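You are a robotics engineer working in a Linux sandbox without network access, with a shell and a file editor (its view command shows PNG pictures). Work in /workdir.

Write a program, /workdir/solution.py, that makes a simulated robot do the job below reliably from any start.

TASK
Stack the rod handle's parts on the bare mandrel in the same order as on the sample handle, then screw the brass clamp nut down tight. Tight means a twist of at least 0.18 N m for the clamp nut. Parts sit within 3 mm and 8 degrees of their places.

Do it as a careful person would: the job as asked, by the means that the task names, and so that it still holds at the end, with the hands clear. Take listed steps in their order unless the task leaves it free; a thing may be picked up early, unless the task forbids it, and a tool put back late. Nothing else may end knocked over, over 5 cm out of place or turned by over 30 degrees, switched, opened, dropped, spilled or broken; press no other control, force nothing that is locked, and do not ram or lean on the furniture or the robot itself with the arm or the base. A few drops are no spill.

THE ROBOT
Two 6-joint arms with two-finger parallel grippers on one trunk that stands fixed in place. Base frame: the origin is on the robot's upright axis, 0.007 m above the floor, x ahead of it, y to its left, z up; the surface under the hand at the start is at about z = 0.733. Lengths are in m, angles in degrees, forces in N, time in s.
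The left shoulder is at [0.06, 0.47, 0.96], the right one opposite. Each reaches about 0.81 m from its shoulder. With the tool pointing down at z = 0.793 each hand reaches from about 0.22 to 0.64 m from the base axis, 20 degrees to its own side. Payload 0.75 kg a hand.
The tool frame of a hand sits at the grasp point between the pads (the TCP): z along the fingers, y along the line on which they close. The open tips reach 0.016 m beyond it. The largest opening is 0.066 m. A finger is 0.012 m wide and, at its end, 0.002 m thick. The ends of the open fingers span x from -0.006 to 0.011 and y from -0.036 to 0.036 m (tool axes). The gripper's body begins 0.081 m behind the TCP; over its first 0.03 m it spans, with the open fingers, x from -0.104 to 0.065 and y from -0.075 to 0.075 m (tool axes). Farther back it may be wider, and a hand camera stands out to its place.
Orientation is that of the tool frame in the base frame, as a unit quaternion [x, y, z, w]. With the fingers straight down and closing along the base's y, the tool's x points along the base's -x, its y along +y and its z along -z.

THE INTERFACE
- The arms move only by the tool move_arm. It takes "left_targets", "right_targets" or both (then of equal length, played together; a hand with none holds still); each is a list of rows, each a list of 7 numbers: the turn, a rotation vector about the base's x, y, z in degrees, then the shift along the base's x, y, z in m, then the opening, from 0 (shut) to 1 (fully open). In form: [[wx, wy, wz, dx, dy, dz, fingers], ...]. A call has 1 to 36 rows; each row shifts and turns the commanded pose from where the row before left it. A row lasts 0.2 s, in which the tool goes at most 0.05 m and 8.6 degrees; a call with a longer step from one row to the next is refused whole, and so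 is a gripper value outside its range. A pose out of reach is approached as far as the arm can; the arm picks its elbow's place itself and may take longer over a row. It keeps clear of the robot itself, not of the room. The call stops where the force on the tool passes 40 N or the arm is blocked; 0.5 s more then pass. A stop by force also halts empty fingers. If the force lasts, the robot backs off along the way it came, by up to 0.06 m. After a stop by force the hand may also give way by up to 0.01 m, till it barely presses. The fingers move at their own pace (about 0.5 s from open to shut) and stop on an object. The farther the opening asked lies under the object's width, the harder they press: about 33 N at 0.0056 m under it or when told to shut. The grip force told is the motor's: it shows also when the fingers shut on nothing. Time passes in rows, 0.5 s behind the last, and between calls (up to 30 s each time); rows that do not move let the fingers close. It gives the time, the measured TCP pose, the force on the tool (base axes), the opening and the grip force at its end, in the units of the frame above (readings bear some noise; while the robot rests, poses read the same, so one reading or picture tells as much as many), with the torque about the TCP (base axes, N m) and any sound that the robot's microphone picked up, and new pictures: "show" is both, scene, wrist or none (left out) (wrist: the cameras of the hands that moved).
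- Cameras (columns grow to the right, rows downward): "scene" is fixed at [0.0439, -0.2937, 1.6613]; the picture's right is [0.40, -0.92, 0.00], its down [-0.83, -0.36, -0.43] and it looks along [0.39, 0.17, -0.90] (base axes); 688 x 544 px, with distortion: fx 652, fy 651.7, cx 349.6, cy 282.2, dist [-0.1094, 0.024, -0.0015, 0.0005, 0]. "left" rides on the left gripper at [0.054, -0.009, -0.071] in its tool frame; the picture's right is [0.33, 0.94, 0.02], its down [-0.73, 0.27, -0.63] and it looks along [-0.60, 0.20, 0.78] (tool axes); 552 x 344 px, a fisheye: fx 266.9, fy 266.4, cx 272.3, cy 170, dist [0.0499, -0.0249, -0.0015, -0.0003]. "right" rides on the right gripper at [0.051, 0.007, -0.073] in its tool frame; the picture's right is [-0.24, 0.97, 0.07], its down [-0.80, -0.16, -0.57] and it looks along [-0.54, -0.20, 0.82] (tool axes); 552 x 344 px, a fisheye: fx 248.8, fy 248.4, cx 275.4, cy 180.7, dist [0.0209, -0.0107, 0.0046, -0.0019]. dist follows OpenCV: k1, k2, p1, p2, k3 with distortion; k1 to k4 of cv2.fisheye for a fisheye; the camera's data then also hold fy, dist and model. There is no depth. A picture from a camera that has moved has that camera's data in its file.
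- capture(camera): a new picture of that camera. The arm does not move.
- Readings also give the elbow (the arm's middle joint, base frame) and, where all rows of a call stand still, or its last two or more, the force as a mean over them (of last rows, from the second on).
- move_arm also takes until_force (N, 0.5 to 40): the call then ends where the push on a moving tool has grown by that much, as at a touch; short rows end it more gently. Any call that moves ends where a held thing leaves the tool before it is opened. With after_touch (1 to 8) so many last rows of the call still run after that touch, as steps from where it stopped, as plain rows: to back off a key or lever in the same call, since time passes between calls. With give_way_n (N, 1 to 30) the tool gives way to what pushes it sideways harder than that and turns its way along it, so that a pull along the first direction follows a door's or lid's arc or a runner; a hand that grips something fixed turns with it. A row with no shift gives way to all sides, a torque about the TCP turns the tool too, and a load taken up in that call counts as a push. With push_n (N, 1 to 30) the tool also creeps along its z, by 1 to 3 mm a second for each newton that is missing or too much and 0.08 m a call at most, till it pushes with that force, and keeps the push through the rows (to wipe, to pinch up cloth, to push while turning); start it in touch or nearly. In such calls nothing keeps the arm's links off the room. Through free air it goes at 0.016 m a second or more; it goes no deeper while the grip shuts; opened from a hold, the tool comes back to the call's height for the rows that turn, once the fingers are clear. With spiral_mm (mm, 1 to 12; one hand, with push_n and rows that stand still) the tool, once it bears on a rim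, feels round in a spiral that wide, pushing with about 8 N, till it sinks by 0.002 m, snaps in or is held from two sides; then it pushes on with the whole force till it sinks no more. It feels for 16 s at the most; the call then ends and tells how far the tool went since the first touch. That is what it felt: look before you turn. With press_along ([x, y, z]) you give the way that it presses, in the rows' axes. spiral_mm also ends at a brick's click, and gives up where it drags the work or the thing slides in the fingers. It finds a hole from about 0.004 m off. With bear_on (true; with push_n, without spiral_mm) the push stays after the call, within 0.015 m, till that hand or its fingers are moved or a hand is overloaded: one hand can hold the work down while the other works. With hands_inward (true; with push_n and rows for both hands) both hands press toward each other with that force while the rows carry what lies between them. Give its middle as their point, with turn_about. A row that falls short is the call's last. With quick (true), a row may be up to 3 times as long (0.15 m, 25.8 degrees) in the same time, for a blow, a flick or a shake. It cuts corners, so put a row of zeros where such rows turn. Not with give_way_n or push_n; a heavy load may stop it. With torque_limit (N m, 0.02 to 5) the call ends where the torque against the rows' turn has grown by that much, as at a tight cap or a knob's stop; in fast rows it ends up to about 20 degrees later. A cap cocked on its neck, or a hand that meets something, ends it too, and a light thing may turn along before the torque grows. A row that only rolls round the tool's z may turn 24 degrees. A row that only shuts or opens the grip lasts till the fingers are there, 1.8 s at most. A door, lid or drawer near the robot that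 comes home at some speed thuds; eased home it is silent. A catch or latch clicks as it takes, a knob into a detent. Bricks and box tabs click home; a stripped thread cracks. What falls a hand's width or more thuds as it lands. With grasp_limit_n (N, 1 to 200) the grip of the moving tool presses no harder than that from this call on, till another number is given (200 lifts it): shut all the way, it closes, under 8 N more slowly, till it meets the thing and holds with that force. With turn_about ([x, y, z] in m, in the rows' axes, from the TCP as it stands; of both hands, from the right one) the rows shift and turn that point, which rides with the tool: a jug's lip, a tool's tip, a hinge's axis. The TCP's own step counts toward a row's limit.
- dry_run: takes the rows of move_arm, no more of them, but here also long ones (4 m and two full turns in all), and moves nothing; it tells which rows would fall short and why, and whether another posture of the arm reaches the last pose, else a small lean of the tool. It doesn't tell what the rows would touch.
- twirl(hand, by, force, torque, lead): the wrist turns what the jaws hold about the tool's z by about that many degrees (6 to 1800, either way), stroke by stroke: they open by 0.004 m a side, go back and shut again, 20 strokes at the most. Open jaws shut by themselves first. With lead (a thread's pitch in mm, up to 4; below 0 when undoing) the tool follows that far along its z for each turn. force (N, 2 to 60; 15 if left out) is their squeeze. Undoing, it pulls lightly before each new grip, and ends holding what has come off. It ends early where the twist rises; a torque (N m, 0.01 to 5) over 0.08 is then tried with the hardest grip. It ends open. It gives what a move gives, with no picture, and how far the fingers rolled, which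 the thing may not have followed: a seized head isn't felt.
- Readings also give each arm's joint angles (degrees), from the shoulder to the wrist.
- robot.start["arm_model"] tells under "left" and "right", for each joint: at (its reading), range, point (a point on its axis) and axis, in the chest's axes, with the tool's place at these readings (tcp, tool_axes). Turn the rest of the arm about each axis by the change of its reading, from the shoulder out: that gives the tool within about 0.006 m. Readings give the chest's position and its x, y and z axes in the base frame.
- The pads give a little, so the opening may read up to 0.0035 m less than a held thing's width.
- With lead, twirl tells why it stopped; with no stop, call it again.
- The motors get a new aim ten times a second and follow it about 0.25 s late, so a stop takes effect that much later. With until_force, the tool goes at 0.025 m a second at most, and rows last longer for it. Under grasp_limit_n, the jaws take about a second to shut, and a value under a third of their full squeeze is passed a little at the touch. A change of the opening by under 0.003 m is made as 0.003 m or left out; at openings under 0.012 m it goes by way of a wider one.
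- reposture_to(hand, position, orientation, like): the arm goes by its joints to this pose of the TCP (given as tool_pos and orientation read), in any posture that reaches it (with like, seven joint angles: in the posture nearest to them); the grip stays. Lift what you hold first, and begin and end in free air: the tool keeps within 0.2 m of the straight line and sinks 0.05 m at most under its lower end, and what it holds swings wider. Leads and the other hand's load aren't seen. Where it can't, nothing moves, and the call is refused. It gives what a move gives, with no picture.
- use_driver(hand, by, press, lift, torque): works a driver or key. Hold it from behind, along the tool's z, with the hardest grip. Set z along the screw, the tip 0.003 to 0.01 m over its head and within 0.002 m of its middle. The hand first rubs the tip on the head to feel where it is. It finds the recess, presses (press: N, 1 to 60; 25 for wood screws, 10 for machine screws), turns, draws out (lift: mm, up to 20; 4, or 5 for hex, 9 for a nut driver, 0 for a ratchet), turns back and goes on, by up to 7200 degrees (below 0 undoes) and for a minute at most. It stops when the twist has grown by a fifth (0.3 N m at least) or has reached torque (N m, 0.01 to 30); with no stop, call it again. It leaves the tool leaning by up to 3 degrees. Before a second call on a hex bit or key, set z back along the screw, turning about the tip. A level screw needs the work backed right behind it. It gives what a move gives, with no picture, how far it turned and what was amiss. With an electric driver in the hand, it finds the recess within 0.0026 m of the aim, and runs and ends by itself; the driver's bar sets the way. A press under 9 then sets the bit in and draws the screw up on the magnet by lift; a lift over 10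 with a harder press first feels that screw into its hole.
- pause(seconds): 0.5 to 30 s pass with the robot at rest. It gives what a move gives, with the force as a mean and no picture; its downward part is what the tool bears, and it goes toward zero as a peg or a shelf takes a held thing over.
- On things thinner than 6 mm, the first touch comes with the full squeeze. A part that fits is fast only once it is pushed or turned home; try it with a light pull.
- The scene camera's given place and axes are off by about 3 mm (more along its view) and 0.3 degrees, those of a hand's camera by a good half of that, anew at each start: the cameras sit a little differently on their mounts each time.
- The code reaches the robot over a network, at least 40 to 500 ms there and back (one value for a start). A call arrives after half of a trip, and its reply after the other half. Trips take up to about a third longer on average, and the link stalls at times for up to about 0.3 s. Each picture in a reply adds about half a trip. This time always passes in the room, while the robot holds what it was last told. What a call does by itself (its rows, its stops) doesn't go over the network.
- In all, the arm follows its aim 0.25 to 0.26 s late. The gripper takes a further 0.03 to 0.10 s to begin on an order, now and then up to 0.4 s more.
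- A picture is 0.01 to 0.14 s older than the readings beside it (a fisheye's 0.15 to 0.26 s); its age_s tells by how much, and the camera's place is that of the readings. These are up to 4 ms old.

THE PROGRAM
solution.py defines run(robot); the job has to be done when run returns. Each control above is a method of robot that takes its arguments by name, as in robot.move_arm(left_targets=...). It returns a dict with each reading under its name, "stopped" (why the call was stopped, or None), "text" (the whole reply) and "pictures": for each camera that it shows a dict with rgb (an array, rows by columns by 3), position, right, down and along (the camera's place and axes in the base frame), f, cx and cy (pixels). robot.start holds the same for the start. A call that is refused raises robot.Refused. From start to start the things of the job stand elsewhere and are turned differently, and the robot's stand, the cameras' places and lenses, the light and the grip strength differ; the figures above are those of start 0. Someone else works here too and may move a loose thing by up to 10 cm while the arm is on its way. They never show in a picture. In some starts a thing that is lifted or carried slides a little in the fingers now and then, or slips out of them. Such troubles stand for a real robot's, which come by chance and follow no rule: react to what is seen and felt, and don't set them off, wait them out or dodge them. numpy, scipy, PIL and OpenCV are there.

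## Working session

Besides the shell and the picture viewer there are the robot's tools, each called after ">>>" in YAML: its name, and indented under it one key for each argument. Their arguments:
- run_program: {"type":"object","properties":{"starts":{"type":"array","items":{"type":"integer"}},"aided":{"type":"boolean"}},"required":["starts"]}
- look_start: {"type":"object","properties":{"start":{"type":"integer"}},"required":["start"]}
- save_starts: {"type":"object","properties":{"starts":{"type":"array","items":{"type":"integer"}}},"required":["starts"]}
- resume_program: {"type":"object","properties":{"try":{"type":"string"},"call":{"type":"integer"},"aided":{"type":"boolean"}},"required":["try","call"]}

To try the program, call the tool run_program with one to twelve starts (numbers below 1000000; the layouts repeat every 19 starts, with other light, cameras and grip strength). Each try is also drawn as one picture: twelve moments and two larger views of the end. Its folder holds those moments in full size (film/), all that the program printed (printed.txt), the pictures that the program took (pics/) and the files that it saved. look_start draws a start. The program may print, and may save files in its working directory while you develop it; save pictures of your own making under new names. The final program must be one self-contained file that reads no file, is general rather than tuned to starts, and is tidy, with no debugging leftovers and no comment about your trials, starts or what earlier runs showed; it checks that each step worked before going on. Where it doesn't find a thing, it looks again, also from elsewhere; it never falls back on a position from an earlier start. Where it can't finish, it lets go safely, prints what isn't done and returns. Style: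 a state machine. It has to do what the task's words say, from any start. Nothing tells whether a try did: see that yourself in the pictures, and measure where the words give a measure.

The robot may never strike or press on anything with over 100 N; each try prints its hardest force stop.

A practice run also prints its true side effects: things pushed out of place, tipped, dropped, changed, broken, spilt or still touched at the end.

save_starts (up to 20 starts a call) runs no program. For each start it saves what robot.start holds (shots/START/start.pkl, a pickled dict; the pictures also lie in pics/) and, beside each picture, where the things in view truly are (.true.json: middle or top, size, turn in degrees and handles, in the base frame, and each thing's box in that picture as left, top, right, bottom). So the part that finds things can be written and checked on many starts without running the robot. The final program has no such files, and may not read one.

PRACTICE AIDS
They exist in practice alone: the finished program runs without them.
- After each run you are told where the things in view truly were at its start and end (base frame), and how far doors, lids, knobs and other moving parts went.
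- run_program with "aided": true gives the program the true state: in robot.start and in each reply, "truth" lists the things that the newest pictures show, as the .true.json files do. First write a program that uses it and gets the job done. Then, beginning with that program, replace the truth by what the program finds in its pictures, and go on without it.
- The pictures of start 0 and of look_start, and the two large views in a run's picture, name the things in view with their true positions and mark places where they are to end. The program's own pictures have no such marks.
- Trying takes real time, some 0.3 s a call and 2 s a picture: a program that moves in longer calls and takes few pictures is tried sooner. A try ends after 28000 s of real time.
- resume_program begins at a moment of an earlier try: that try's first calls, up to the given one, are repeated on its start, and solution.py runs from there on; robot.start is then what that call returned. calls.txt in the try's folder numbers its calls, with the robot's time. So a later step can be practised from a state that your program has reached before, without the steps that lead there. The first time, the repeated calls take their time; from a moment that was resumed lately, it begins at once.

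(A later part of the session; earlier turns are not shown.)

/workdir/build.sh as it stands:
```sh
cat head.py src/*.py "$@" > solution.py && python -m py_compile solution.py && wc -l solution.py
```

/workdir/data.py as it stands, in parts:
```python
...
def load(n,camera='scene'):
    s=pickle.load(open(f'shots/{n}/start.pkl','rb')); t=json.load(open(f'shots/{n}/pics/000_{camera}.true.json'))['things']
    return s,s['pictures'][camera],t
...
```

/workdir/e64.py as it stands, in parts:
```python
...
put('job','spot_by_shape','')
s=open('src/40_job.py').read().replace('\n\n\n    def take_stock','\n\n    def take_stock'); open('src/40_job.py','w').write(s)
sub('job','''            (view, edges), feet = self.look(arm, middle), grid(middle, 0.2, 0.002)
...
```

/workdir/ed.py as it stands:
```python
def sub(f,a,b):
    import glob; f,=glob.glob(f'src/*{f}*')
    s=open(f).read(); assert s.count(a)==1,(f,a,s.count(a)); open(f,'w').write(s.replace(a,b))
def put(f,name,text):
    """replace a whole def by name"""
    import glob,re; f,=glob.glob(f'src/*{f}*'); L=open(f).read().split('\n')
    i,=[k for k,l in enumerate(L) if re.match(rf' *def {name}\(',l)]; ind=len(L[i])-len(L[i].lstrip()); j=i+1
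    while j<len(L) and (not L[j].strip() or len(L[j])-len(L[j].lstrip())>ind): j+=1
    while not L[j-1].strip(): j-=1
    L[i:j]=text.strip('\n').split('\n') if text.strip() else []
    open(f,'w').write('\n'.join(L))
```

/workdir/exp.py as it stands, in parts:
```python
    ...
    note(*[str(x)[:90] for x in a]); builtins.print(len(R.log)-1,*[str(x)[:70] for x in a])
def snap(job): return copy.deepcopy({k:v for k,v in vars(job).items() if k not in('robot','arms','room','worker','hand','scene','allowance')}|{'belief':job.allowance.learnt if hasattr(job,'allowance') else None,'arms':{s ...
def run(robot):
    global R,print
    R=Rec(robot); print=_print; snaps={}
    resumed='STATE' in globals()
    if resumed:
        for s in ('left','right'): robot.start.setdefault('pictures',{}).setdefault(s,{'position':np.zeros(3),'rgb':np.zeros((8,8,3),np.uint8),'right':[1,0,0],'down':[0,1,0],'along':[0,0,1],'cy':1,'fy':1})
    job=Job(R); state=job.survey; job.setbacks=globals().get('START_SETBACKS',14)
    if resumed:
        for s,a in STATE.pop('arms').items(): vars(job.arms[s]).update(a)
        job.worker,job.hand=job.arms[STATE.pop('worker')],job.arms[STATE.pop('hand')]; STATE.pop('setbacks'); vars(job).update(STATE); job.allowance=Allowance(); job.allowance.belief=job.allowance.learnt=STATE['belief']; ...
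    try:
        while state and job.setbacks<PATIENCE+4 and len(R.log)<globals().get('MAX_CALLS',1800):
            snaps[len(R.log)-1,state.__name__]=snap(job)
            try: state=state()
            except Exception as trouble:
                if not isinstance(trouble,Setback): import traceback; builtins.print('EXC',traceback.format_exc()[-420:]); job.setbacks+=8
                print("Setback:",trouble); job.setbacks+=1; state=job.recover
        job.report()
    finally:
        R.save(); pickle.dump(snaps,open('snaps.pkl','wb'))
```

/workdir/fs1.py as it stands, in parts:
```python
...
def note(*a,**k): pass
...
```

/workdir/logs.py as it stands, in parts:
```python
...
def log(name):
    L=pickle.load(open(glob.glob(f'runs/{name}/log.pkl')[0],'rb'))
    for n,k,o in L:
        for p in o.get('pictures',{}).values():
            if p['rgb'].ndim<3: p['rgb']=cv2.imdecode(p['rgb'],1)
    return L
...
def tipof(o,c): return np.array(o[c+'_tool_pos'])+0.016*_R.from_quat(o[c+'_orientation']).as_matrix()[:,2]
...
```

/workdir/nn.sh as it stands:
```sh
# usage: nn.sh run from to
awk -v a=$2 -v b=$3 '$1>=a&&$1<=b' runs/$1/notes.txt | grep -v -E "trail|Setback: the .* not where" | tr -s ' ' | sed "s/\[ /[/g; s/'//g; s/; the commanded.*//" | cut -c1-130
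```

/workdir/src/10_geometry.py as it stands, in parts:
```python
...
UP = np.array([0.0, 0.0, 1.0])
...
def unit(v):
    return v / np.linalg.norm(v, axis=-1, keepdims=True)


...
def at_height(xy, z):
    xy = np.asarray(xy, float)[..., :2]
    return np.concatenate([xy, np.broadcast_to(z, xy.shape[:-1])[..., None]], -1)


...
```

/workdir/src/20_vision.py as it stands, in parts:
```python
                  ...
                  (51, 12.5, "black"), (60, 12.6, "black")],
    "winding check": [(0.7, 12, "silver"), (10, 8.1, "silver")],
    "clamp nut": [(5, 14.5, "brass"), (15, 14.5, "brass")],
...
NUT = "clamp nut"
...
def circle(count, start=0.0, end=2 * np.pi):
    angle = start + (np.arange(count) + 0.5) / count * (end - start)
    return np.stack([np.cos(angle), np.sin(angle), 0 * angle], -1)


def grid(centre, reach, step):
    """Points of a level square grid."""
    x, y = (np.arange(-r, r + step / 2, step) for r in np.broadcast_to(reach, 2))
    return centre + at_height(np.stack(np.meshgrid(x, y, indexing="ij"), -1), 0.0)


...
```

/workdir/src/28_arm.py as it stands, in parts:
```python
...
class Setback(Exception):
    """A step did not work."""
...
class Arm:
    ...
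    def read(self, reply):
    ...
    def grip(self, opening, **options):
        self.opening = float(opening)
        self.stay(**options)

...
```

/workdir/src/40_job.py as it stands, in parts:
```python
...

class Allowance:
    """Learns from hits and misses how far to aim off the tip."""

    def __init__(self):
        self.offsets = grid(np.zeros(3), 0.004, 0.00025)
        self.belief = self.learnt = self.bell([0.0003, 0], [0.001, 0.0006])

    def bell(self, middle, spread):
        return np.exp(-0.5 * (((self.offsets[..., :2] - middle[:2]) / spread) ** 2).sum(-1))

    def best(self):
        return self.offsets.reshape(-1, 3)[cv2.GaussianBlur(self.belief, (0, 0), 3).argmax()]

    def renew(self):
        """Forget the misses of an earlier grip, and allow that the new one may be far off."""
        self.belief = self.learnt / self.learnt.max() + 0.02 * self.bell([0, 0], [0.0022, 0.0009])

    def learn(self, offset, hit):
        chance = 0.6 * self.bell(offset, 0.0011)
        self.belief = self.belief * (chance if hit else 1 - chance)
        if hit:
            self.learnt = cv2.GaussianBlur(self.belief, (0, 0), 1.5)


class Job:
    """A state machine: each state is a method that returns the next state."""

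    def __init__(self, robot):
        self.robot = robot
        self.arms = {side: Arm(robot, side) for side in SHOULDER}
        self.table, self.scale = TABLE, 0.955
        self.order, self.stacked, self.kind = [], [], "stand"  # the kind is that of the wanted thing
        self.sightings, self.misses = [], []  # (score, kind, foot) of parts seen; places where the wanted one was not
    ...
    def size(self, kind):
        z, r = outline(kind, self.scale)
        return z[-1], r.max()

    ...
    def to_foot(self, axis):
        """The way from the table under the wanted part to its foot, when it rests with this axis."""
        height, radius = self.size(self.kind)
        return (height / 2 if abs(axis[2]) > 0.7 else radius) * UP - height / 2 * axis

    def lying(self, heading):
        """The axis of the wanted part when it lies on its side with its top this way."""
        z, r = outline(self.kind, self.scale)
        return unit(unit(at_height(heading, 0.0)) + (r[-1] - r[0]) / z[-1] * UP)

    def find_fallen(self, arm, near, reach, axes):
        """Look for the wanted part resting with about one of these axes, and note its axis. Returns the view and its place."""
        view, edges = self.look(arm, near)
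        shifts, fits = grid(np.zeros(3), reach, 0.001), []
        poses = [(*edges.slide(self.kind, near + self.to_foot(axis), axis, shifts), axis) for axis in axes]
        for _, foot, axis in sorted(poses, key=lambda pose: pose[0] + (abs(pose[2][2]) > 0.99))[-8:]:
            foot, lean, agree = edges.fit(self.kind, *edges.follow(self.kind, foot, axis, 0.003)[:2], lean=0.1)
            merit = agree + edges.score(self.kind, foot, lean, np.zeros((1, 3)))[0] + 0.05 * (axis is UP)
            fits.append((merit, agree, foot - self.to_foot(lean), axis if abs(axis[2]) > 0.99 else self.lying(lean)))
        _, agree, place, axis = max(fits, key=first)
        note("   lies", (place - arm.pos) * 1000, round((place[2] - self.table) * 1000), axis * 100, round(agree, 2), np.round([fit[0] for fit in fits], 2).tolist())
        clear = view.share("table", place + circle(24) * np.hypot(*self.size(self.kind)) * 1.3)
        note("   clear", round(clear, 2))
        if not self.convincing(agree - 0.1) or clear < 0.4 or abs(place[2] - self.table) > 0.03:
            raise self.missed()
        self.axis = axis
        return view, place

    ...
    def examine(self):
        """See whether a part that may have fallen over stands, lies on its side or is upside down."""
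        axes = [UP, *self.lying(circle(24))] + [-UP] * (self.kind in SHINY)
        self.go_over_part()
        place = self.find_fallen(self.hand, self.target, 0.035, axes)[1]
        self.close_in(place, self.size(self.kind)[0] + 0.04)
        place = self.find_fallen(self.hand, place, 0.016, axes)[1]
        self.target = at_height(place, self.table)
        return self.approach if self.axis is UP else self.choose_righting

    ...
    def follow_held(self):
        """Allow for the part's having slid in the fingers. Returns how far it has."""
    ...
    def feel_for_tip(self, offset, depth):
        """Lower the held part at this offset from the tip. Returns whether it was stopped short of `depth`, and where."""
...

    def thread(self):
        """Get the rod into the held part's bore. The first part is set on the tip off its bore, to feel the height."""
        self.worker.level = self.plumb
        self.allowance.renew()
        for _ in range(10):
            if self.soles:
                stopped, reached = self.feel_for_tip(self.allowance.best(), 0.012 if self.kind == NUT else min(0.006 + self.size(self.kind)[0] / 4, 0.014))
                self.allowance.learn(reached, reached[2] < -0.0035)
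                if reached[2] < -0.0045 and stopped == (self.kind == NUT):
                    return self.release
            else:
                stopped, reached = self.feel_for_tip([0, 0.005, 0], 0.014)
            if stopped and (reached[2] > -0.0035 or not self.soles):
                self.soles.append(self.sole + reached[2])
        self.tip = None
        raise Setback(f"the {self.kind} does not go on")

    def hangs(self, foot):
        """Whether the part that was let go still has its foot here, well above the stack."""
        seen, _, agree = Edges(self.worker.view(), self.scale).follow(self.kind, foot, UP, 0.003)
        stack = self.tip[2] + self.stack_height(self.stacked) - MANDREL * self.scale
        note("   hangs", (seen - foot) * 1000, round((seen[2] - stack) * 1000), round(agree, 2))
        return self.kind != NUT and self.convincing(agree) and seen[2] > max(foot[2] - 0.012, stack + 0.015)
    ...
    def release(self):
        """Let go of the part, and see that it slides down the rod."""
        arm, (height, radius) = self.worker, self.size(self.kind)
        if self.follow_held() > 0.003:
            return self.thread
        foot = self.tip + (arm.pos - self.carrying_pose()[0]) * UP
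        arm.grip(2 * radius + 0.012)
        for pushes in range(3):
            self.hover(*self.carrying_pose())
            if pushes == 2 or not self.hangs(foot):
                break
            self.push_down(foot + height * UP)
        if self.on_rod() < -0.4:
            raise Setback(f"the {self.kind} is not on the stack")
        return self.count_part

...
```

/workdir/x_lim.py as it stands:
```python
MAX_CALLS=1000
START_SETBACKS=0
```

```bash
cd /workdir && cat > e76.py <<'E'
from ed import *
import re
sub('vision','''"winding check": [(0.7, 12, "silver"), (10, 8.1, "silver")],''','''"winding check": [(0, 12, "mirror"), (5.3, 12, "silver"), (10, 8, "silver")],''')
put('job','lying','')
sub('job','''* UP - height / 2 * axis


    def find_fallen''','''* UP - height / 2 * axis

    def find_fallen''')
sub('job','else self.lying(lean)))','else unit(at_height(lean, 0.0))))')
sub('job','*self.lying(circle(24))]','*circle(24)]')
s=open('src/40_job.py').read(); a,b=s.index('class Allowance'),s.index('class Job')
s=s[:a]+'''class Allowance:
    """Learns from hits and misses how far to aim off the tip."""

    def __init__(self):
        self.offsets = grid(np.zeros(3), 0.004, 0.00025)
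        self.usual = self.guess = self.bell([-0.0003, 0], [0.0009, 0.0004])  # the belief about all grips
        self.evidence = np.ones_like(self.usual)  # from the present grip

    def bell(self, middle, spread):
        return np.exp(-0.5 * (((self.offsets[..., :2] - middle[:2]) / spread) ** 2).sum(-1))

    @staticmethod
    def vary(belief):
        """Grips mostly differ little, but at times much."""
        return cv2.GaussianBlur(belief, (0, 0), 1) + 0.06 * cv2.GaussianBlur(belief, (0, 0), 3.6, sigmaY=9)

    def best(self):
        return self.offsets.reshape(-1, 3)[cv2.GaussianBlur(self.vary(self.usual) * self.evidence, (0, 0), 3).argmax()]

    def renew(self):
        """Begin with a new grip."""
        usual = self.usual * self.vary(self.evidence)
        self.usual, self.evidence = usual / usual.max() + 0.05 * self.guess, np.ones_like(usual)

    def learn(self, offset, hit, tipped):
        """A part that has tipped in the fingers tells on which side of its bore it met the rod."""
        chance = 0.01 + 0.8 * self.bell(offset, 0.0011)
        side = np.tanh(tipped / 0.025) * np.tanh((self.offsets[..., 0] - offset[0]) / 0.0007)
        self.evidence *= chance if hit else (1 - chance) * (1 + 0.85 * side)


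'''+s[b:]
open('src/40_job.py','w').write(s)
put('job','thread','''
    def thread(self):
        """Get the rod into the held part's bore. The first part is set on the tip off its bore, to feel the height."""
        self.worker.level = self.plumb
        self.allowance.renew()
        depth = 0.012 if self.kind == NUT else min(0.006 + self.size(self.kind)[0] / 4, 0.014)
        for _ in range(10):
            stopped, reached = self.feel_for_tip(self.allowance.best(), depth) if self.soles else self.feel_for_tip([0, 0.005, 0], 0.014)
            axis = self.held[1]
            slid = self.follow_held()
            tipped = (self.held[1] - axis)[0]
            note("      tipped", round(np.degrees(tipped), 1))
            if self.soles:
                hit = reached[2] < -0.0045 and stopped == (self.kind == NUT) and slid < 0.003 and abs(tipped) < 0.12
                self.allowance.learn(reached, hit, tipped)
                if hit:
                    return self.release
            if stopped and (not self.soles or (reached[2] > -0.0035 and abs(tipped) < 0.04)):
                self.soles.append(self.sole + reached[2])
        self.tip = None
        raise Setback(f"the {self.kind} does not go on")
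''')
sub('job','''        if self.follow_held() > 0.003:
            return self.thread
''','')
E
python e76.py && cat > al5.py <<'E'
import pickle,numpy as np
np.set_printoptions(precision=1,suppress=True)
O=pickle.load(open('al1.pkl','rb'))
for run,G in O.items():
    for g in G:
        if g['kind']=='clamp nut': print(run[9:],[(float(t['r'][2]),None if t['after'] is None else round(float(t['after'][3]-t['before'][3]))) for t in g['tries']],end='; ')
E
python al5.py | tr -d ' '
```

```text
11[(-5.3,0)];12[(-6.1,0)];15[(-5.6,1)];17[(-4.5,0)];3[(-5.6,0)];4[(-4.4,0)];6[(-4.0,0)];8[(-4.2,0)];9[(-3.2,0),(-4.3,0)];13[(-6.5,-1)];17[(-0.3,0),(-5.0,0)];18[(-7.6,0)];23[(-5.6,0)];27[(-6.1,0)];14[(-1.0,0),(-0.9,0),(-0.8,0),(-0.6,0),(-0.5,0),(0.1,0),(-0.4,0),(-0.1,0),(-0.1,0),(-5.1,-1)];19[(1.2,-1),(1.0,0),(0.3,-1),(-0.4,0),(-0.7,0),(-0.9,2),(0.4,0),(0.4,3),(2.5,-1),(2.2,None)];19[];19[(-3.5,0),(-0.3,-3),(-0.9,0),(-0.6,0),(-0.3,0),(-0.1,0),(0.0,0),(-0.2,0),(0.1,0),(0.1,None)];19[(-6.9,0),(-0.0,0),(-0.2,0),(-0.1,0),(0.1,0),(-0.1,0),(-0.0,0),(-0.4,0),(-0.1,0),(0.0,None)];19[(-2.9,0),(-1.1,0),(0.4,0),(-0.9,0),(-0.1,0),(-0.4,0),(-0.4,0),(-0.3,1),(0.1,1),(0.5,None)];19[(-5.4,0),(2.1,0),(0.3,0),(-1.6,0),(0.2,0),(2.6,0),(0.2,0),(-1.3,0),(1.2,0),(-0.3,None)];20[(-1.0,0),(-2.9,3),(-0.7,0),(-0.4,0),(0.1,0),(-0.2,0),(0.0,0),(-0.1,0),(-0.2,0),(-0.4,None)];21[(-7.5,0)];24[(-5.5,0)];26[(0.7,0),(0.8,0),(0.9,0),(-7.4,0)];29[(-0.6,0),(-0.3,0),(-7.1,1)];33[(-4.8,-1)];19[(0.7,0),(0.6,0),(0.1,0),(-7.2,0)];44[(-6.4,0)];49[];49[];49[];49[];49[];49[];49[];50[(-7.4,-1)];53[(-7.2,0)];54[(-5.7,0)];55[(-0.2,0),(-0.1,0),(-0.3,0),(-0.0,0),(-0.2,0),(-0.0,0),(-0.1,0),(-0.6,-1),(-4.9,0)];47[(-7.9,0)];49[(-6.1,1)];58[(-5.9,0)];59[(-6.4,-1)];61[(-6.2,0)];100[(-6.5,0)];57[(-7.3,1)];63[(-7.5,-1)];64[(-8.2,0)];68[(-1.0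,-2),(-6.9,1)];71[(-6.6,-1)];74[(-4.9,0)];111[(-1.2,0),(-1.0,0),(-7.7,0)];114[(-6.7,1)];115[(-2.9,0),(-5.9,1)];117[(-0.9,0),(-7.0,-1)];120[(-5.2,-1)];121[(-7.1,1)];128[(-4.2,0),(-4.9,-2)];
```

```bash
cd /workdir && sed -i "s/job.allowance.learnt if/job.allowance.usual if/; s/job.allowance.belief=job.allowance.learnt=/job.allowance.usual=/" exp.py && printf 'MAX_CALLS=1800\nSTART_SETBACKS=10\n' > x_lim.py; sh build.sh dev.py x_lim.py exp.py; python mkfinal.py /tmp/f.py
```

```text
1829 solution.py
1746 lines 94868 bytes; longest 155
```

>>> run_program:
  starts: [128,126,122,130,117,127]
  aided: true

```text
start 128: the program ran to its end; ended at 1676 s after 971 calls; force stops 0; side effects: none; picture: runs/056_start128/film.png
truly, at the start (base frame, m): mandrel stand middle [0.372, 0.097, 0.856], turned -68.0 degrees; butt ring middle [0.49, 0.124, 0.748], turned -50.0 degrees; trim ring middle [0.328, 0.195, 0.745], turned 110.0 degrees; long cork grip middle [0.336, -0.102, 0.764], turned -143.0 degrees; burl ring middle [0.383, -0.061, 0.747], turned -5.0 degrees; trim ring middle [0.39, -0.18, 0.745], turned 51.0 degrees; rod reel seat middle [0.257, -0.074, 0.77], turned -174.0 degrees; trim ring middle [0.341, -0.248, 0.745], turned -143.0 degrees; short cork grip middle [0.358, -0.011, 0.754], turned -43.0 degrees; burl ring middle [0.284, -0.021, 0.747], turned -102.0 degrees; winding check middle [0.292, 0.166, 0.746], turned -174.0 degrees; clamp nut middle [0.423, -0.01, 0.749], turned 143.0 degrees; lid middle [0.492, 0.039, 0.951], turned -75.0 degrees; soaking tub middle [0.547, -0.093, 0.779], turned -88.0 degrees; water bottle middle [0.492, 0.039, 0.848], turned -75.0 degrees; sample rod handle middle [0.4, 0.201, 0.858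], turned -88.0 degrees
truly, at the end (base frame, m): mandrel stand middle [0.375, 0.097, 0.856], turned -81.0 degrees; butt ring middle [0.374, 0.097, 0.769], turned -42.0 degrees; trim ring middle [0.374, 0.097, 0.908], turned -178.0 degrees; long cork grip middle [0.374, 0.097, 0.806], turned 16.0 degrees; burl ring middle [0.374, 0.097, 0.943], turned -145.0 degrees; trim ring middle [0.374, 0.097, 0.844], turned 168.0 degrees; rod reel seat middle [0.374, 0.097, 0.876], turned -137.0 degrees; trim ring middle [0.375, 0.097, 0.779], turned 51.0 degrees; short cork grip middle [0.374, 0.097, 0.925], turned 27.0 degrees; burl ring middle [0.375, 0.097, 0.834], turned -46.0 degrees; winding check middle [0.374, 0.097, 0.953], turned -143.0 degrees; clamp nut middle [0.375, 0.097, 0.965], turned 120.0 degrees; take-up spool middle [0.55, -0.611, 0.825], turned -18.0 degrees; motor shaft middle [0.564, -0.567, 0.825], turned to -0.0 degrees (shut 0.0, open 360.0); power switch middle [0.596, -0.42, 0.844], turned to 12.0 degrees (shut -12.0, open 12.0)
truly, parts that move: power switch turns from -12 (shut) to 12 (open) degrees: 12 at the start, 12 to 12 on the way, 12 at the end; motor shaft turns from 0 (shut) to 360 (open) degrees: -0 at the start, -0 to -0 on the way, -0 at the end; jog button slides from 0 (shut) to 4 (open) mm: -0 at the start, -0 to -0 on the way, -0 at the end; speed dial turns from 0 (shut) to 240 (open) degrees: 0 at the start, 0 to 0 on the way, 0 at the end
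18 Setback: the butt ring cannot be reached safely
22 Setback: the butt ring is not where it was
34 Setback: the butt ring is not where it was
38 Setback: the butt ring cannot be reached safely
42 Setback: the butt ring is not where it was
47 Setback: the butt ring is not where it was
61 Setback: the butt ring is not where it was
74 Setback: the butt ring is not in sight
126 Setback: the fingers do not get round the butt ring
285 Setback: the long cork is not where it was
969 tighten [0.0, 0.12, 0.19, 0.15, 0.16, 0.19, 0.24, 0.26, 0.26, 0.27, 0.29] -16.2
969 The nut took a twist of 0.29 N m.
971 Done: the handle is stacked and the nut is tight.

start 126: the program ran to its end; ended at 2709 s after 1448 calls; force stops 0; side effects: none; picture: runs/056_start126/film.png
truly, at the start (base frame, m): mandrel stand middle [0.371, 0.054, 0.848], turned -99.0 degrees; butt ring middle [0.437, -0.16, 0.738], turned 91.0 degrees; trim ring middle [0.286, 0.102, 0.735], turned 51.0 degrees; long cork grip middle [0.359, -0.196, 0.755], turned 61.0 degrees; burl ring middle [0.367, -0.143, 0.737], turned -86.0 degrees; trim ring middle [0.341, 0.226, 0.735], turned -28.0 degrees; rod reel seat middle [0.417, -0.208, 0.76], turned -5.0 degrees; trim ring middle [0.458, -0.087, 0.735], turned -144.0 degrees; short cork grip middle [0.445, 0.194, 0.744], turned -88.0 degrees; burl ring middle [0.346, 0.159, 0.737], turned -75.0 degrees; winding check middle [0.312, -0.09, 0.736], turned 30.0 degrees; clamp nut middle [0.381, -0.089, 0.739], turned -28.0 degrees; sample rod handle middle [0.532, 0.16, 0.849], turned -122.0 degrees; lid middle [0.615, 0.04, 0.942], turned -72.0 degrees; water bottle middle [0.615, 0.04, 0.838], turned -72.0 degrees; spooler plug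 middle [0.629, 0.122, 0.793], turned -95.0 degrees
truly, at the end (base frame, m): mandrel stand middle [0.361, 0.057, 0.848], turned -116.0 degrees; butt ring middle [0.361, 0.057, 0.759], turned 150.0 degrees; trim ring middle [0.362, 0.057, 0.77], turned 49.0 degrees; long cork grip middle [0.362, 0.057, 0.797], turned -46.0 degrees; burl ring middle [0.362, 0.057, 0.935], turned -70.0 degrees; trim ring middle [0.362, 0.057, 0.835], turned -79.0 degrees; rod reel seat middle [0.362, 0.058, 0.868], turned -136.0 degrees; trim ring middle [0.361, 0.058, 0.901], turned -81.0 degrees; short cork grip middle [0.362, 0.057, 0.917], turned 9.0 degrees; burl ring middle [0.361, 0.057, 0.826], turned -13.0 degrees; winding check middle [0.362, 0.057, 0.946], turned 164.0 degrees; clamp nut middle [0.361, 0.057, 0.958], turned -121.0 degrees; take-up spool middle [0.535, -0.641, 0.816], turned -25.0 degrees; motor shaft middle [0.555, -0.598, 0.816], turned to -0.0 degrees (shut 0.0, open 360.0)
truly, parts that move: power switch turns from -12 (shut) to 12 (open) degrees: 12 at the start, 12 to 12 on the way, 12 at the end; speed dial turns from 0 (shut) to 240 (open) degrees: 0 at the start, 0 to 0 on the way, 0 at the end; motor shaft turns from 0 (shut) to 360 (open) degrees: -0 at the start, -0 to -0 on the way, -0 at the end; jog button slides from 0 (shut) to 4 (open) mm: -0 at the start, -0 to -0 on the way, -0 at the end
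148 Setback: the butt ring does not go on
194 Setback: stopped in row 9 (left hand): the held thing left the tool; the comman
531 Setback: the red ring does not go on
1077 Setback: stopped in row 4 (left hand): the held thing left the tool; the comman
1349 Setback: stopped in row 21 (left hand): the held thing left the tool; the comma
1446 tighten [0.0, 0.11, 0.12, 0.14, 0.16, 0.17, 0.17, 0.24, 0.24, 0.28, 0.26, 0.32] -21.3
1446 The nut took a twist of 0.32 N m.
1448 Done: the handle is stacked and the nut is tight.

start 122: the program ran to its end; ended at 1899 s after 1009 calls; force stops 0; side effects: none; picture: runs/056_start122/film.png
truly, at the start (base frame, m): mandrel stand middle [0.395, 0.076, 0.85], turned 86.0 degrees; butt ring middle [0.476, -0.077, 0.744], turned 31.0 degrees; trim ring middle [0.314, 0.173, 0.741], turned -132.0 degrees; long cork grip middle [0.324, -0.087, 0.76], turned 26.0 degrees; burl ring middle [0.394, -0.083, 0.743], turned 105.0 degrees; trim ring middle [0.455, -0.21, 0.741], turned 130.0 degrees; rod reel seat middle [0.455, 0.022, 0.766], turned 110.0 degrees; trim ring middle [0.412, -0.107, 0.741], turned 105.0 degrees; short cork grip middle [0.289, 0.217, 0.75], turned -99.0 degrees; burl ring middle [0.295, -0.055, 0.743], turned -173.0 degrees; winding check middle [0.279, 0.123, 0.742], turned -84.0 degrees; clamp nut middle [0.285, 0.02, 0.745], turned 179.0 degrees; lid middle [0.51, 0.066, 0.948], turned -77.0 degrees; soaking tub middle [0.573, -0.095, 0.774], turned -89.0 degrees; water bottle middle [0.51, 0.066, 0.844], turned -77.0 degrees; power switch middle [0.618, -0.423, 0.84], turned to 12.0 degrees (shut -12.0, open 12.0)
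truly, at the end (base frame, m): mandrel stand middle [0.383, 0.086, 0.85], turned 56.0 degrees; butt ring middle [0.382, 0.086, 0.765], turned -23.0 degrees; trim ring middle [0.382, 0.086, 0.775], turned -137.0 degrees; long cork grip middle [0.383, 0.086, 0.801], turned -150.0 degrees; burl ring middle [0.383, 0.086, 0.934], turned 166.0 degrees; trim ring middle [0.382, 0.086, 0.838], turned -161.0 degrees; rod reel seat middle [0.383, 0.086, 0.87], turned -139.0 degrees; trim ring middle [0.383, 0.086, 0.901], turned 0.0 degrees; short cork grip middle [0.383, 0.086, 0.917], turned -68.0 degrees; burl ring middle [0.382, 0.086, 0.829], turned 180.0 degrees; winding check middle [0.383, 0.086, 0.945], turned -74.0 degrees; clamp nut middle [0.383, 0.086, 0.956], turned -93.0 degrees; take-up spool middle [0.568, -0.613, 0.822], turned -19.0 degrees; motor shaft middle [0.583, -0.569, 0.822], turned to -0.0 degrees (shut 0.0, open 360.0)
truly, parts that move: power switch turns from -12 (shut) to 12 (open) degrees: 12 at the start, 12 to 12 on the way, 12 at the end; jog button slides from 0 (shut) to 4 (open) mm: -0 at the start, -0 to -0 on the way, -0 at the end; motor shaft turns from 0 (shut) to 360 (open) degrees: -0 at the start, -0 to -0 on the way, -0 at the end
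20 Setback: the butt ring is not where it was
82 Setback: the butt ring cannot be reached safely
186 Setback: the butt ring does not go on
293 Setback: the long cork is not where it was
1007 tighten [0.0, 0.12, 0.18, 0.18, 0.17, 0.16, 0.12, 0.11, 0.16, 0.22, 0.19, 0.27, 0.28, 0.27] -13.1
1007 The nut took a twist of 0.28 N m.
1009 Done: the handle is stacked and the nut is tight.

start 130: the program ran to its end; ended at 1360 s after 655 calls; force stops 1, the hardest at 55 N; side effects: rh red is still touched; picture: runs/056_start130/film.png
truly, at the start (base frame, m): mandrel stand middle [0.402, 0.064, 0.85], turned 85.0 degrees; butt ring middle [0.269, -0.092, 0.737], turned -86.0 degrees; trim ring middle [0.294, 0.08, 0.734], turned -100.0 degrees; long cork grip middle [0.389, -0.055, 0.754], turned 115.0 degrees; burl ring middle [0.237, -0.131, 0.736], turned -174.0 degrees; trim ring middle [0.248, 0.05, 0.734], turned 156.0 degrees; rod reel seat middle [0.375, -0.172, 0.76], turned 75.0 degrees; trim ring middle [0.242, -0.204, 0.734], turned -121.0 degrees; short cork grip middle [0.274, 0.166, 0.743], turned 171.0 degrees; burl ring middle [0.36, 0.221, 0.736], turned -115.0 degrees; winding check middle [0.296, -0.008, 0.735], turned -44.0 degrees; clamp nut middle [0.313, -0.136, 0.738], turned 36.0 degrees; lid middle [0.469, -0.029, 0.94], turned -88.0 degrees; sample rod handle middle [0.468, 0.153, 0.851], turned -100.0 degrees; water bottle middle [0.469, -0.029, 0.837], turned -88.0 degrees; soaking tub middle [0.538, -0.154, 0.766], turned -96.0 degrees
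truly, at the end (base frame, m): mandrel stand middle [0.402, 0.064, 0.85], turned 85.0 degrees; butt ring middle [0.402, 0.064, 0.759], turned 25.0 degrees; trim ring middle [0.402, 0.064, 0.77], turned 179.0 degrees; long cork grip middle [0.402, 0.064, 0.797], turned 110.0 degrees; burl ring middle [0.237, -0.131, 0.736], turned -174.0 degrees; rod reel seat middle [0.375, -0.172, 0.76], turned 75.0 degrees; trim ring middle [0.242, -0.204, 0.734], turned -121.0 degrees; short cork grip middle [0.274, 0.166, 0.743], turned 171.0 degrees; burl ring middle [0.402, 0.064, 0.827], turned -82.0 degrees; winding check middle [0.296, -0.008, 0.735], turned -44.0 degrees; clamp nut middle [0.313, -0.136, 0.738], turned 36.0 degrees; take-up spool middle [0.462, -0.667, 0.814], turned -27.0 degrees; motor shaft middle [0.483, -0.625, 0.814], turned to -0.0 degrees (shut 0.0, open 360.0); power switch middle [0.537, -0.485, 0.833], turned to 12.0 degrees (shut -12.0, open 12.0); jog button middle [0.538, -0.484, 0.806], slid to -0.0 (shut 0.0, open 0.004); speed dial middle [0.569, -0.495, 0.831], turned to 0.0 degrees (shut 0.0, open 240.0)
truly, parts that move: power switch turns from -12 (shut) to 12 (open) degrees: 12 at the start, 12 to 12 on the way, 12 at the end; speed dial turns from 0 (shut) to 240 (open) degrees: 0 at the start, 0 to 0 on the way, 0 at the end; drag knob turns from 0 (shut) to 240 (open) degrees: 120 at the start, 120 to 120 on the way, 120 at the end; jog button slides from 0 (shut) to 4 (open) mm: -0 at the start, -0 to -0 on the way, -0 at the end; motor shaft turns from 0 (shut) to 360 (open) degrees: -0 at the start, -0 to -0 on the way, -0 at the end; run switch turns from -22 (shut) to 22 (open) degrees: -22 at the start, -22 to -22 on the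 way, -22 at the end
78 Setback: the fingers do not get round the butt ring
87 Setback: stopped in row 2 (left hand): the force on the tool passed its limit a
344 Setback: the red ring was not caught
386 Setback: the red ring was not caught
399 Setback: the red ring is not in sight
411 Setback: the red ring is not in sight
423 Setback: the red ring is not in sight
426 Setback: the red ring cannot be reached safely
428 Setback: the red ring cannot be reached safely
441 Setback: the red ring is not in sight
453 Setback: the red ring is not in sight
465 Setback: the red ring is not in sight
477 Setback: the red ring is not in sight
480 Setback: the red ring cannot be reached safely
482 Setback: the red ring cannot be reached safely
493 Setback: the red ring is not in sight
505 Setback: the red ring is not in sight
517 Setback: the red ring is not in sight
529 Setback: the red ring is not in sight
532 Setback: the red ring cannot be reached safely
534 Setback: the red ring cannot be reached safely
547 Setback: the red ring is not in sight
559 Setback: the red ring is not in sight
571 Setback: the red ring is not in sight
583 Setback: the red ring is not in sight
586 Setback: the red ring cannot be reached safely
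588 Setback: the red ring cannot be reached safely
601 Setback: the red ring is not in sight
613 Setback: the red ring is not in sight
625 Setback: the red ring is not in sight
637 Setback: the red ring is not in sight
640 Setback: the red ring cannot be reached safely
642 Setback: the red ring cannot be reached safely
653 Setback: the red ring is not in sight
655 Not done: still to be put on the mandrel: blue ring, red ring, burl ring, short cork, reel seat, winding check, 
655 Not done: the nut is not tight.

start 117: the program ran to its end; ended at 1589 s after 926 calls; force stops 0; side effects: none; picture: runs/056_start117/film.png
truly, at the start (base frame, m): mandrel stand middle [0.326, 0.091, 0.861], turned -179.0 degrees; butt ring middle [0.322, 0.218, 0.756], turned 141.0 degrees; trim ring middle [0.227, 0.274, 0.753], turned 33.0 degrees; long cork grip middle [0.401, -0.023, 0.771], turned 21.0 degrees; burl ring middle [0.299, -0.044, 0.755], turned 168.0 degrees; trim ring middle [0.332, 0.011, 0.753], turned 10.0 degrees; rod reel seat middle [0.357, -0.065, 0.777], turned -52.0 degrees; trim ring middle [0.229, 0.105, 0.753], turned 64.0 degrees; short cork grip middle [0.22, -0.026, 0.761], turned -18.0 degrees; burl ring middle [0.355, -0.178, 0.755], turned -120.0 degrees; winding check middle [0.241, 0.193, 0.754], turned 10.0 degrees; clamp nut middle [0.291, -0.097, 0.756], turned 14.0 degrees; lid middle [0.514, 0.112, 0.959], turned -112.0 degrees; sample rod handle middle [0.408, 0.226, 0.863], turned -102.0 degrees; water bottle middle [0.514, 0.112, 0.856], turned -112.0 degrees; spooler plug middle [0.526, 0.206, 0.811], turned -91.0 degrees
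truly, at the end (base frame, m): mandrel stand middle [0.331, 0.096, 0.861], turned 169.0 degrees; butt ring middle [0.332, 0.096, 0.776], turned -149.0 degrees; trim ring middle [0.331, 0.096, 0.786], turned -114.0 degrees; long cork grip middle [0.332, 0.096, 0.812], turned 165.0 degrees; burl ring middle [0.332, 0.096, 0.84], turned 69.0 degrees; trim ring middle [0.331, 0.096, 0.849], turned -2.0 degrees; rod reel seat middle [0.332, 0.096, 0.881], turned -65.0 degrees; trim ring middle [0.332, 0.096, 0.912], turned 176.0 degrees; short cork grip middle [0.332, 0.096, 0.928], turned -157.0 degrees; burl ring middle [0.331, 0.095, 0.945], turned -111.0 degrees; winding check middle [0.332, 0.096, 0.955], turned -92.0 degrees; clamp nut middle [0.331, 0.096, 0.967], turned -27.0 degrees; take-up spool middle [0.485, -0.562, 0.833], turned -21.0 degrees; motor shaft middle [0.502, -0.518, 0.833], turned to -0.0 degrees (shut 0.0, open 360.0); line guide middle [0.574, -0.53, 0.851], slid to 0.0 (shut -0.05, open 0.036); power switch middle [0.541, -0.374, 0.851], turned to 12.0 degrees (shut -12.0, open 12.0)
truly, parts that move: power switch turns from -12 (shut) to 12 (open) degrees: 12 at the start, 12 to 12 on the way, 12 at the end; motor shaft turns from 0 (shut) to 360 (open) degrees: -0 at the start, -0 to -0 on the way, -0 at the end; jog button slides from 0 (shut) to 4 (open) mm: -0 at the start, -0 to -0 on the way, -0 at the end; line guide slides from -50 (shut) to 36 (open) mm: 0 at the start, 0 to 0 on the way, 0 at the end; speed dial turns from 0 (shut) to 240 (open) degrees: 0 at the start, 0 to 0 on the way, 0 at the end; run switch turns from -22 (shut) to 22 (open) degrees: -22 at the start, -22 to -22 on the way, -22 at the end
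147 Setback: the fingers do not get round the long cork
924 tighten [0.0, 0.14, 0.16, 0.24, 0.21, 0.23, 0.17, 0.18, 0.18, 0.22, 0.25, 0.25, 0.32] -14.5
924 The nut took a twist of 0.32 N m.
926 Done: the handle is stacked and the nut is tight.

start 127: the program ran to its end; ended at 1589 s after 987 calls; force stops 0; side effects: none; picture: runs/056_start127/film.png
truly, at the start (base frame, m): mandrel stand middle [0.35, 0.106, 0.843], turned -54.0 degrees; butt ring middle [0.228, 0.08, 0.737], turned -133.0 degrees; trim ring middle [0.338, -0.199, 0.735], turned -74.0 degrees; long cork grip middle [0.284, -0.107, 0.753], turned -114.0 degrees; burl ring middle [0.312, -0.047, 0.736], turned 144.0 degrees; trim ring middle [0.221, 0.232, 0.735], turned 158.0 degrees; rod reel seat middle [0.264, -0.042, 0.759], turned 62.0 degrees; trim ring middle [0.408, -0.054, 0.735], turned -96.0 degrees; short cork grip middle [0.444, 0.216, 0.743], turned -16.0 degrees; burl ring middle [0.293, 0.267, 0.736], turned -173.0 degrees; winding check middle [0.222, -0.061, 0.735], turned -95.0 degrees; clamp nut middle [0.332, -0.136, 0.738], turned -39.0 degrees; lid middle [0.524, 0.121, 0.941], turned -28.0 degrees; sample rod handle middle [0.374, 0.231, 0.845], turned -100.0 degrees; soaking tub middle [0.527, -0.042, 0.766], turned -91.0 degrees; water bottle middle [0.524, 0.121, 0.837], turned -28.0 degrees
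truly, at the end (base frame, m): mandrel stand middle [0.349, 0.106, 0.843], turned -58.0 degrees; butt ring middle [0.349, 0.106, 0.758], turned 22.0 degrees; trim ring middle [0.348, 0.106, 0.768], turned 22.0 degrees; long cork grip middle [0.349, 0.106, 0.794], turned -7.0 degrees; burl ring middle [0.349, 0.107, 0.822], turned -121.0 degrees; trim ring middle [0.349, 0.107, 0.831], turned -117.0 degrees; rod reel seat middle [0.349, 0.106, 0.863], turned -26.0 degrees; trim ring middle [0.349, 0.106, 0.894], turned -133.0 degrees; short cork grip middle [0.348, 0.106, 0.91], turned -1.0 degrees; burl ring middle [0.349, 0.106, 0.927], turned 179.0 degrees; winding check middle [0.349, 0.106, 0.938], turned 85.0 degrees; clamp nut middle [0.349, 0.106, 0.949], turned 141.0 degrees; take-up spool middle [0.499, -0.559, 0.815], turned -21.0 degrees; motor shaft middle [0.516, -0.515, 0.815], turned to -0.0 degrees (shut 0.0, open 360.0); line guide middle [0.588, -0.528, 0.832], slid to 0.0 (shut -0.05, open 0.036); sample rod handle middle [0.374, 0.231, 0.845], turned -100.0 degrees
truly, parts that move: line guide slides from -50 (shut) to 36 (open) mm: 0 at the start, 0 to 0 on the way, 0 at the end; power switch turns from -12 (shut) to 12 (open) degrees: 12 at the start, 12 to 12 on the way, 12 at the end; jog button slides from 0 (shut) to 4 (open) mm: -0 at the start, -0 to -0 on the way, -0 at the end; speed dial turns from 0 (shut) to 240 (open) degrees: 0 at the start, 0 to 0 on the way, 0 at the end; drag knob turns from 0 (shut) to 240 (open) degrees: 120 at the start, 120 to 120 on the way, 120 at the end; motor shaft turns from 0 (shut) to 360 (open) degrees: -0 at the start, -0 to -0 on the way, -0 at the end
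543 Setback: the blue ring sits askew in the fingers
603 Setback: the fingers do not get round the short cork
985 tighten [0.0, 0.12, 0.15, 0.16, 0.12, 0.12, 0.17, 0.22, 0.28, 0.32] -14.1
985 The nut took a twist of 0.32 N m.
987 Done: the handle is stacked and the nut is tight.
```

```bash
cd /workdir && sh nn.sh 056_start130 44 90; echo ...; sh nn.sh 056_start130 325 390
```

```text
45 touch True -0.2 [-0. -2.6 -2.4] 0.69
45 off [1.7 1.5 -2.1] 1.9
46 held [-2.3 -0.7 7.8] [2.7 1.1] 0.87 0.0266
47 put down [330. 148.] [-14. 18.] 18
64 regain False 4.2
65 fallen [328. 150. 738.1] 0.58
65 butt ring left [331.3 153.2] [-193. 0.] 0.011 0.031
67 part [8.3 -11.4 -121.2] dz -1 [1. 0.5] 1.0 0.93
67 kinds {butt: 0.93, reel: 0.24}
67 close in 0.012 0.035
68 part [11.4 11.3 -41.6] dz -2 [2.5 -0.4] 0.96 0.91
68 kinds {butt: 0.9}
78 touch True -0.8 [-4.5 -4.8 6.1] 0.11
78 Setback: the fingers do not get round the butt ring
81 regain False 5.8
82 fallen [386. 182. 738.1] 0.56
82 butt ring left [388.7 184.9] [-65. 5.] -0.006 0.009
83 lies [22.9 2.6 -116.7] 4 [0. 0. 100.] 1.0 [1.32, 1.31, 1.11, 1.26, 0.85, 1.15, 1.26, 1.87]
83 clear 0.98
83 close in 0.022 -0.012
84 lies [-5.1 -6.3 -60. ] -3 [0. 0. 100.] 1.0 [1.4, 1.27, 1.08, 1.03, 1.34, 1.33, 1.04, 1.87]
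84 clear 0.98
85 part [7.2 0.8 -118.8] dz 2 [-3.9 0.5] 1.0 0.93
85 kinds {butt: 0.93, reel: 0.24}
85 close in 0.025 -0.014
86 part [-22.2 11.4 -90.7] dz -1 [-3.5 0.5] 0.99 0.9
86 kinds {butt: 0.9}
87 Setback: stopped in row 2 (left hand): the force on the tool passed its limit at 55 N (the readings
90 regain True 5.9
...
342 touch True 0.2 [-4. -6.5 -5.1] 0.9
342 off [-1.8 -0.4 -3. ] 1.3
343 width 0.0
344 Setback: the red ring was not caught
347 regain False 4.2
348 fallen [216. 22. 738.1] 0.42
348 red ring left [218.2 27.8] [-154. 30.] 0.004 0.033
349 lies [-30.3 -32.2 -95.6] -6 [0. 0. 100.] 0.94 [1.35, 1.38, 1.46, 1.5, 1.45, 1.44, 1.49, 1.78]
349 clear 0.59
349 close in 0.018 0.034
350 lies [-0.2 1.9 -45.9] -4 [0. 0. 100.] 0.97 [1.03, 1.35, 1.35, 1.35, 1.34, 1.37, 1.36, 1.81]
350 clear 0.62
351 part [-34.2 -16.8 -94.3] dz -4 [2.9 0. ] 0.93 0.93
351 kinds {red : 0.91}
351 close in 0.02 0.031
352 part [5.7 4.1 -33.3] dz -4 [3.1 -0.6] 0.91 0.93
352 kinds {red : 0.9}
359 touch True 4.8 [1.6 -2.3 -0.3] 0.81
359 off [-7.1 -0.5 -3. ] 2.9
384 touch True -0.8 [-5.5 -4.3 -5.5] 0.83
384 off [-0.5 1.4 -3. ] 6.2
385 width 0.0
386 Setback: the red ring was not caught
389 regain False 0.9
390 fallen [446. 200. 738.1] 0.03
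```

```bash
cd /workdir && cat show.py
```

```text
import sys
from logs import *; from mont import mont
# show.py scale cols run:i,j,k ...
ims=[];lab=[]
for a in sys.argv[3:]:
    n,ix=a.split(':'); L=pickle.load(open(f'runs/{n}/log.pkl','rb'))
    for i in map(int,ix.split(',')):
        while not L[i][2].get('pictures'): i-=1
        p=list(L[i][2]['pictures'].values())[0]; ims.append(cv2.imdecode(p['rgb'],1)[...,::-1]); lab.append(f'{n[4:]} {i}')
mont(ims,int(sys.argv[2]),'v/a.png',float(sys.argv[1]),lab)
```

```bash
cd /workdir && python show.py 0.7 4 056_start130:68,78,86,342,343,359,384,385; sh nn.sh 056_start130 300 324; python - <<'E'
from logs import *
np.set_printoptions(precision=0,suppress=True,linewidth=200)
L=pickle.load(open('runs/056_start130/log.pkl','rb'))
for i in [*range(66,70),77,78,*range(83,88),*range(352,386)]:
    n,k,o=L[i]; t=np.array(k['left_targets']).sum(0); ex=[l for l in o['text'].split('\n') if not l.startswith(('left','right','chest','time_s'))]
    print(i,len(k['left_targets']),t[:3].round(),t[3:6]*1000,tipof(o,'left')*1000,np.array(o['left_force']),np.delete(o['left_joint angles'],2),str(ex)[:100] if ex and 'pic' not in str(ex) else '')
E
```

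```text
309 IN [-0.2 -0.6 -10.2] drop 2.6
309 held [-1.2 -0.6 1.1] [2.6 -1.9] 0.88 0.0259
309 tipped -2.8
311 hangs [0.8 0.1 -0.8] 136 0.22
311 top 0.01 0.81
312 regain False 1.9
313 red ring left [243. 54.8] [-132. 30.] 0.008 0.031
314 part [-14.7 -40.6 -97.4] dz -7 [0.5 -0.9] 0.99 0.96
314 kinds {red : 0.88}
314 close in 0.02 0.027
315 part [-1.5 2.3 -31.1] dz -5 [0.1 -2.2] 0.97 0.96
315 kinds {red : 0.93}
320 touch True 4.7 [1.9 1.2 -0.4] 0.92
320 off [-7. -0.1 -3. ] 2.6
66 36 [  -5.  -18. -193.] [  91. -387. -202.] [330. 156. 860.] [ 1. -1.  3.] [  47.   18.  103.    5.   58. -149.] 
67 1 [0. 0. 0.] [0. 0. 0.] [330. 156. 859.] [-0. -0.  2.] [  47.   18.  103.    5.   58. -149.] 
68 7 [0. 0. 0.] [ 12. -17. -79.] [339. 142. 778.] [-4.  4.  2.] [  47.   30.  102.    6.   48. -150.] 
69 5 [-5.  5. -0.] [ 15.  20. -31.] [356. 155. 751.] [ 1. -2.  3.] [  41.   34.  102.   16.   45. -165.] 
77 2 [0. 0. 0.] [-1.  1. -2.] [356. 156. 737.] [ 0.  1. 12.] [  41.   36.  102.   17.   43. -165.] 
78 3 [-1. -1. -0.] [ 3. -2.  7.] [356. 156. 737.] [ 2. -1. 10.] [  41.   36.  102.   17.   43. -165.] 
83 19 [-11. -14. -63.] [ 148. -354. -203.] [388. 185. 859.] [2. 1. 3.] [ 34.  21. 100.  17.  58. -39.] 
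84 6 [0. 0. 0.] [ 29.   2. -60.] [411. 188. 796.] [-6.  2.  1.] [ 32.  31.  97.  18.  53. -44.] 
85 16 [0. 0. 0.] [-13.  -2.  60.] [405. 184. 859.] [ 1. -1.  3.] [ 33.  23.  96.  17.  60. -40.] 
86 7 [0. 0. 0.] [ 10.   3. -80.] [432. 171. 827.] [-11.   6.  36.] [ 32.  27.  96.  20.  49. -47.] 
87 8 [5. 2. 2.] [-33.  13. -73.] [430. 171. 830.] [-6.  3.  0.] [ 32.  27.  97.  20.  49. -47.] ['stops so far: 1, the hardest at 55 N', 'stopped in row 2 (left hand): the force on the tool passed
352 6 [0. 0. 0.] [-37. -18. -61.] [214.  10. 767.] [ 2. -2.  2.] [  58.   42.   88.   38.   57. -120.] ['stops so far: 1, the hardest at 55 N']
353 4 [-2.  2.  0.] [ 11.   0. -18.] [221.  13. 746.] [-4.  5.  3.] [  56.   45.   88.   41.   57. -125.] ['stops so far: 1, the hardest at 55 N']
354 2 [0. 0. 0.] [ 0.  0. -2.] [220.  14. 744.] [-3.  5.  2.] [  56.   46.   88.   41.   57. -126.] ['stops so far: 1, the hardest at 55 N']
355 2 [0. 0. 0.] [ 0.  0. -2.] [220.  14. 742.] [-4.  7.  3.] [  56.   46.   88.   42.   57. -126.] ['stops so far: 1, the hardest at 55 N']
356 2 [0. 0. 0.] [ 0.  0. -2.] [221.  13. 741.] [-2.  6.  5.] [  56.   46.   87.   42.   57. -126.] ['stops so far: 1, the hardest at 55 N']
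357 2 [0. 0. 0.] [ 0.  0. -2.] [221.  13. 741.] [-3.  7.  7.] [  56.   46.   87.   42.   57. -126.] ['stops so far: 1, the hardest at 55 N']
358 2 [0. 0. 0.] [-0.  1. -2.] [221.  13. 741.] [-4.  9. 10.] [  56.   46.   87.   42.   57. -126.] ['stops so far: 1, the hardest at 55 N']
359 3 [-1. -0. -0.] [ 2. -2.  7.] [222.  12. 742.] [-2.  4.  2.] [  56.   46.   87.   42.   57. -126.] ['stops so far: 1, the hardest at 55 N']
360 1 [-0. -0. -0.] [ 1. -1.  3.] [223.  12. 742.] [-4.  5.  1.] [  56.   46.   87.   42.   56. -126.] ['stops so far: 1, the hardest at 55 N']
361 1 [-0. -0.  0.] [ 1. -1.  3.] [223.  11. 742.] [-2.  4.  1.] [  56.   46.   87.   42.   56. -126.] ['stops so far: 1, the hardest at 55 N']
362 1 [-0. -0. -0.] [ 1. -1.  3.] [223.  11. 742.] [-2.  3. -0.] [  56.   46.   87.   42.   56. -126.] ['stops so far: 1, the hardest at 55 N']
363 1 [-0. -0.  0.] [ 1. -1.  3.] [223.  10. 742.] [ 1. -1. -2.] [  56.   46.   87.   42.   56. -126.] ['stops so far: 1, the hardest at 55 N']
364 1 [-0. -0.  0.] [ 1. -1.  3.] [223.  11. 742.] [-2.  1. -3.] [  56.   46.   87.   42.   56. -126.] ['stops so far: 1, the hardest at 55 N']
365 1 [-0. -0.  0.] [ 1. -1.  3.] [223.  11. 742.] [ 1. -1. -4.] [  56.   46.   87.   42.   56. -126.] ['stops so far: 1, the hardest at 55 N']
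366 1 [-0. -0. -0.] [ 1. -1.  3.] [223.  11. 742.] [-0. -1. -3.] [  56.   46.   87.   42.   56. -126.] ['stops so far: 1, the hardest at 55 N']
367 1 [-0. -0.  0.] [ 1. -1.  3.] [224.  10. 745.] [ 0. -1. -4.] [  56.   46.   87.   42.   56. -127.] ['stops so far: 1, the hardest at 55 N']
368 4 [ 1.  0. -0.] [ 3.  6. -1.] [227.  13. 745.] [ 1. -2. -4.] [  56.   46.   87.   41.   57. -126.] ['stops so far: 1, the hardest at 55 N']
369 2 [0. 0. 0.] [ 0.  0. -2.] [227.  13. 745.] [ 1. -4. -4.] [  56.   46.   87.   41.   57. -126.] ['stops so far: 1, the hardest at 55 N']
370 2 [0. 0. 0.] [-0.  1. -2.] [227.  14. 745.] [-2.  1. -3.] [  56.   46.   87.   41.   57. -126.] ['stops so far: 1, the hardest at 55 N']
371 2 [ 0.  0. -0.] [-0.  1. -2.] [227.  14. 745.] [ 0. -1. -2.] [  56.   46.   87.   41.   57. -126.] ['stops so far: 1, the hardest at 55 N']
372 2 [0. 0. 0.] [-0.  1. -2.] [227.  14. 745.] [-2.  1. -0.] [  56.   46.   87.   41.   57. -126.] ['stops so far: 1, the hardest at 55 N']
373 2 [ 0.  0. -0.] [-0.  1. -2.] [227.  14. 745.] [ 1. -1. -1.] [  56.   46.   87.   41.   57. -126.] ['stops so far: 1, the hardest at 55 N']
374 2 [0. 0. 0.] [-0.  1. -2.] [227.  13. 745.] [ 1. -3. -1.] [  56.   46.   87.   42.   57. -126.] ['stops so far: 1, the hardest at 55 N']
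375 2 [ 0.  0. -0.] [-0.  1. -2.] [228.  14. 744.] [-1.  2.  0.] [  56.   46.   87.   41.   57. -126.] ['stops so far: 1, the hardest at 55 N']
376 2 [ 0.  0. -0.] [-0.  1. -2.] [228.  14. 744.] [-2.  2.  1.] [  56.   46.   87.   41.   57. -126.] ['stops so far: 1, the hardest at 55 N']
377 2 [0. 0. 0.] [-0.  1. -2.] [228.  14. 744.] [-5.  5.  1.] [  56.   46.   87.   41.   57. -126.] ['stops so far: 1, the hardest at 55 N']
378 2 [ 0.  0. -0.] [-0.  1. -2.] [228.  14. 744.] [-2.  2.  0.] [  56.   46.   87.   41.   57. -126.] ['stops so far: 1, the hardest at 55 N']
379 2 [ 0.  0. -0.] [-0.  1. -2.] [228.  15. 744.] [-4.  5.  3.] [  56.   46.   87.   41.   57. -126.] ['stops so far: 1, the hardest at 55 N']
380 2 [0. 0. 0.] [-0.  1. -2.] [228.  15. 744.] [-1.  1.  2.] [  56.   46.   87.   41.   57. -126.] ['stops so far: 1, the hardest at 55 N']
381 2 [0. 0. 0.] [ 0.  0. -2.] [227.  16. 741.] [-2.  4.  2.] [  56.   46.   87.   41.   57. -126.] ['stops so far: 1, the hardest at 55 N']
382 2 [0. 0. 0.] [ 0.  0. -2.] [227.  16. 741.] [-3.  7.  6.] [  56.   46.   87.   41.   57. -126.] ['stops so far: 1, the hardest at 55 N']
383 2 [0. 0. 0.] [-0.  1. -2.] [227.  16. 741.] [-2.  7.  9.] [  56.   46.   87.   41.   57. -126.] ['stops so far: 1, the hardest at 55 N']
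384 3 [-1. -0. -0.] [ 2. -2.  7.] [227.  16. 741.] [-1.  4.  6.] [  56.   46.   87.   41.   57. -126.] ['stops so far: 1, the hardest at 55 N']
385 3 [0. 0. 0.] [0. 0. 0.] [228.  15. 741.] [-2.  4.  1.] [  56.   46.   87.   41.   57. -126.] ['heard: thud', 'stops so far: 1, the hardest at 55 N']
```

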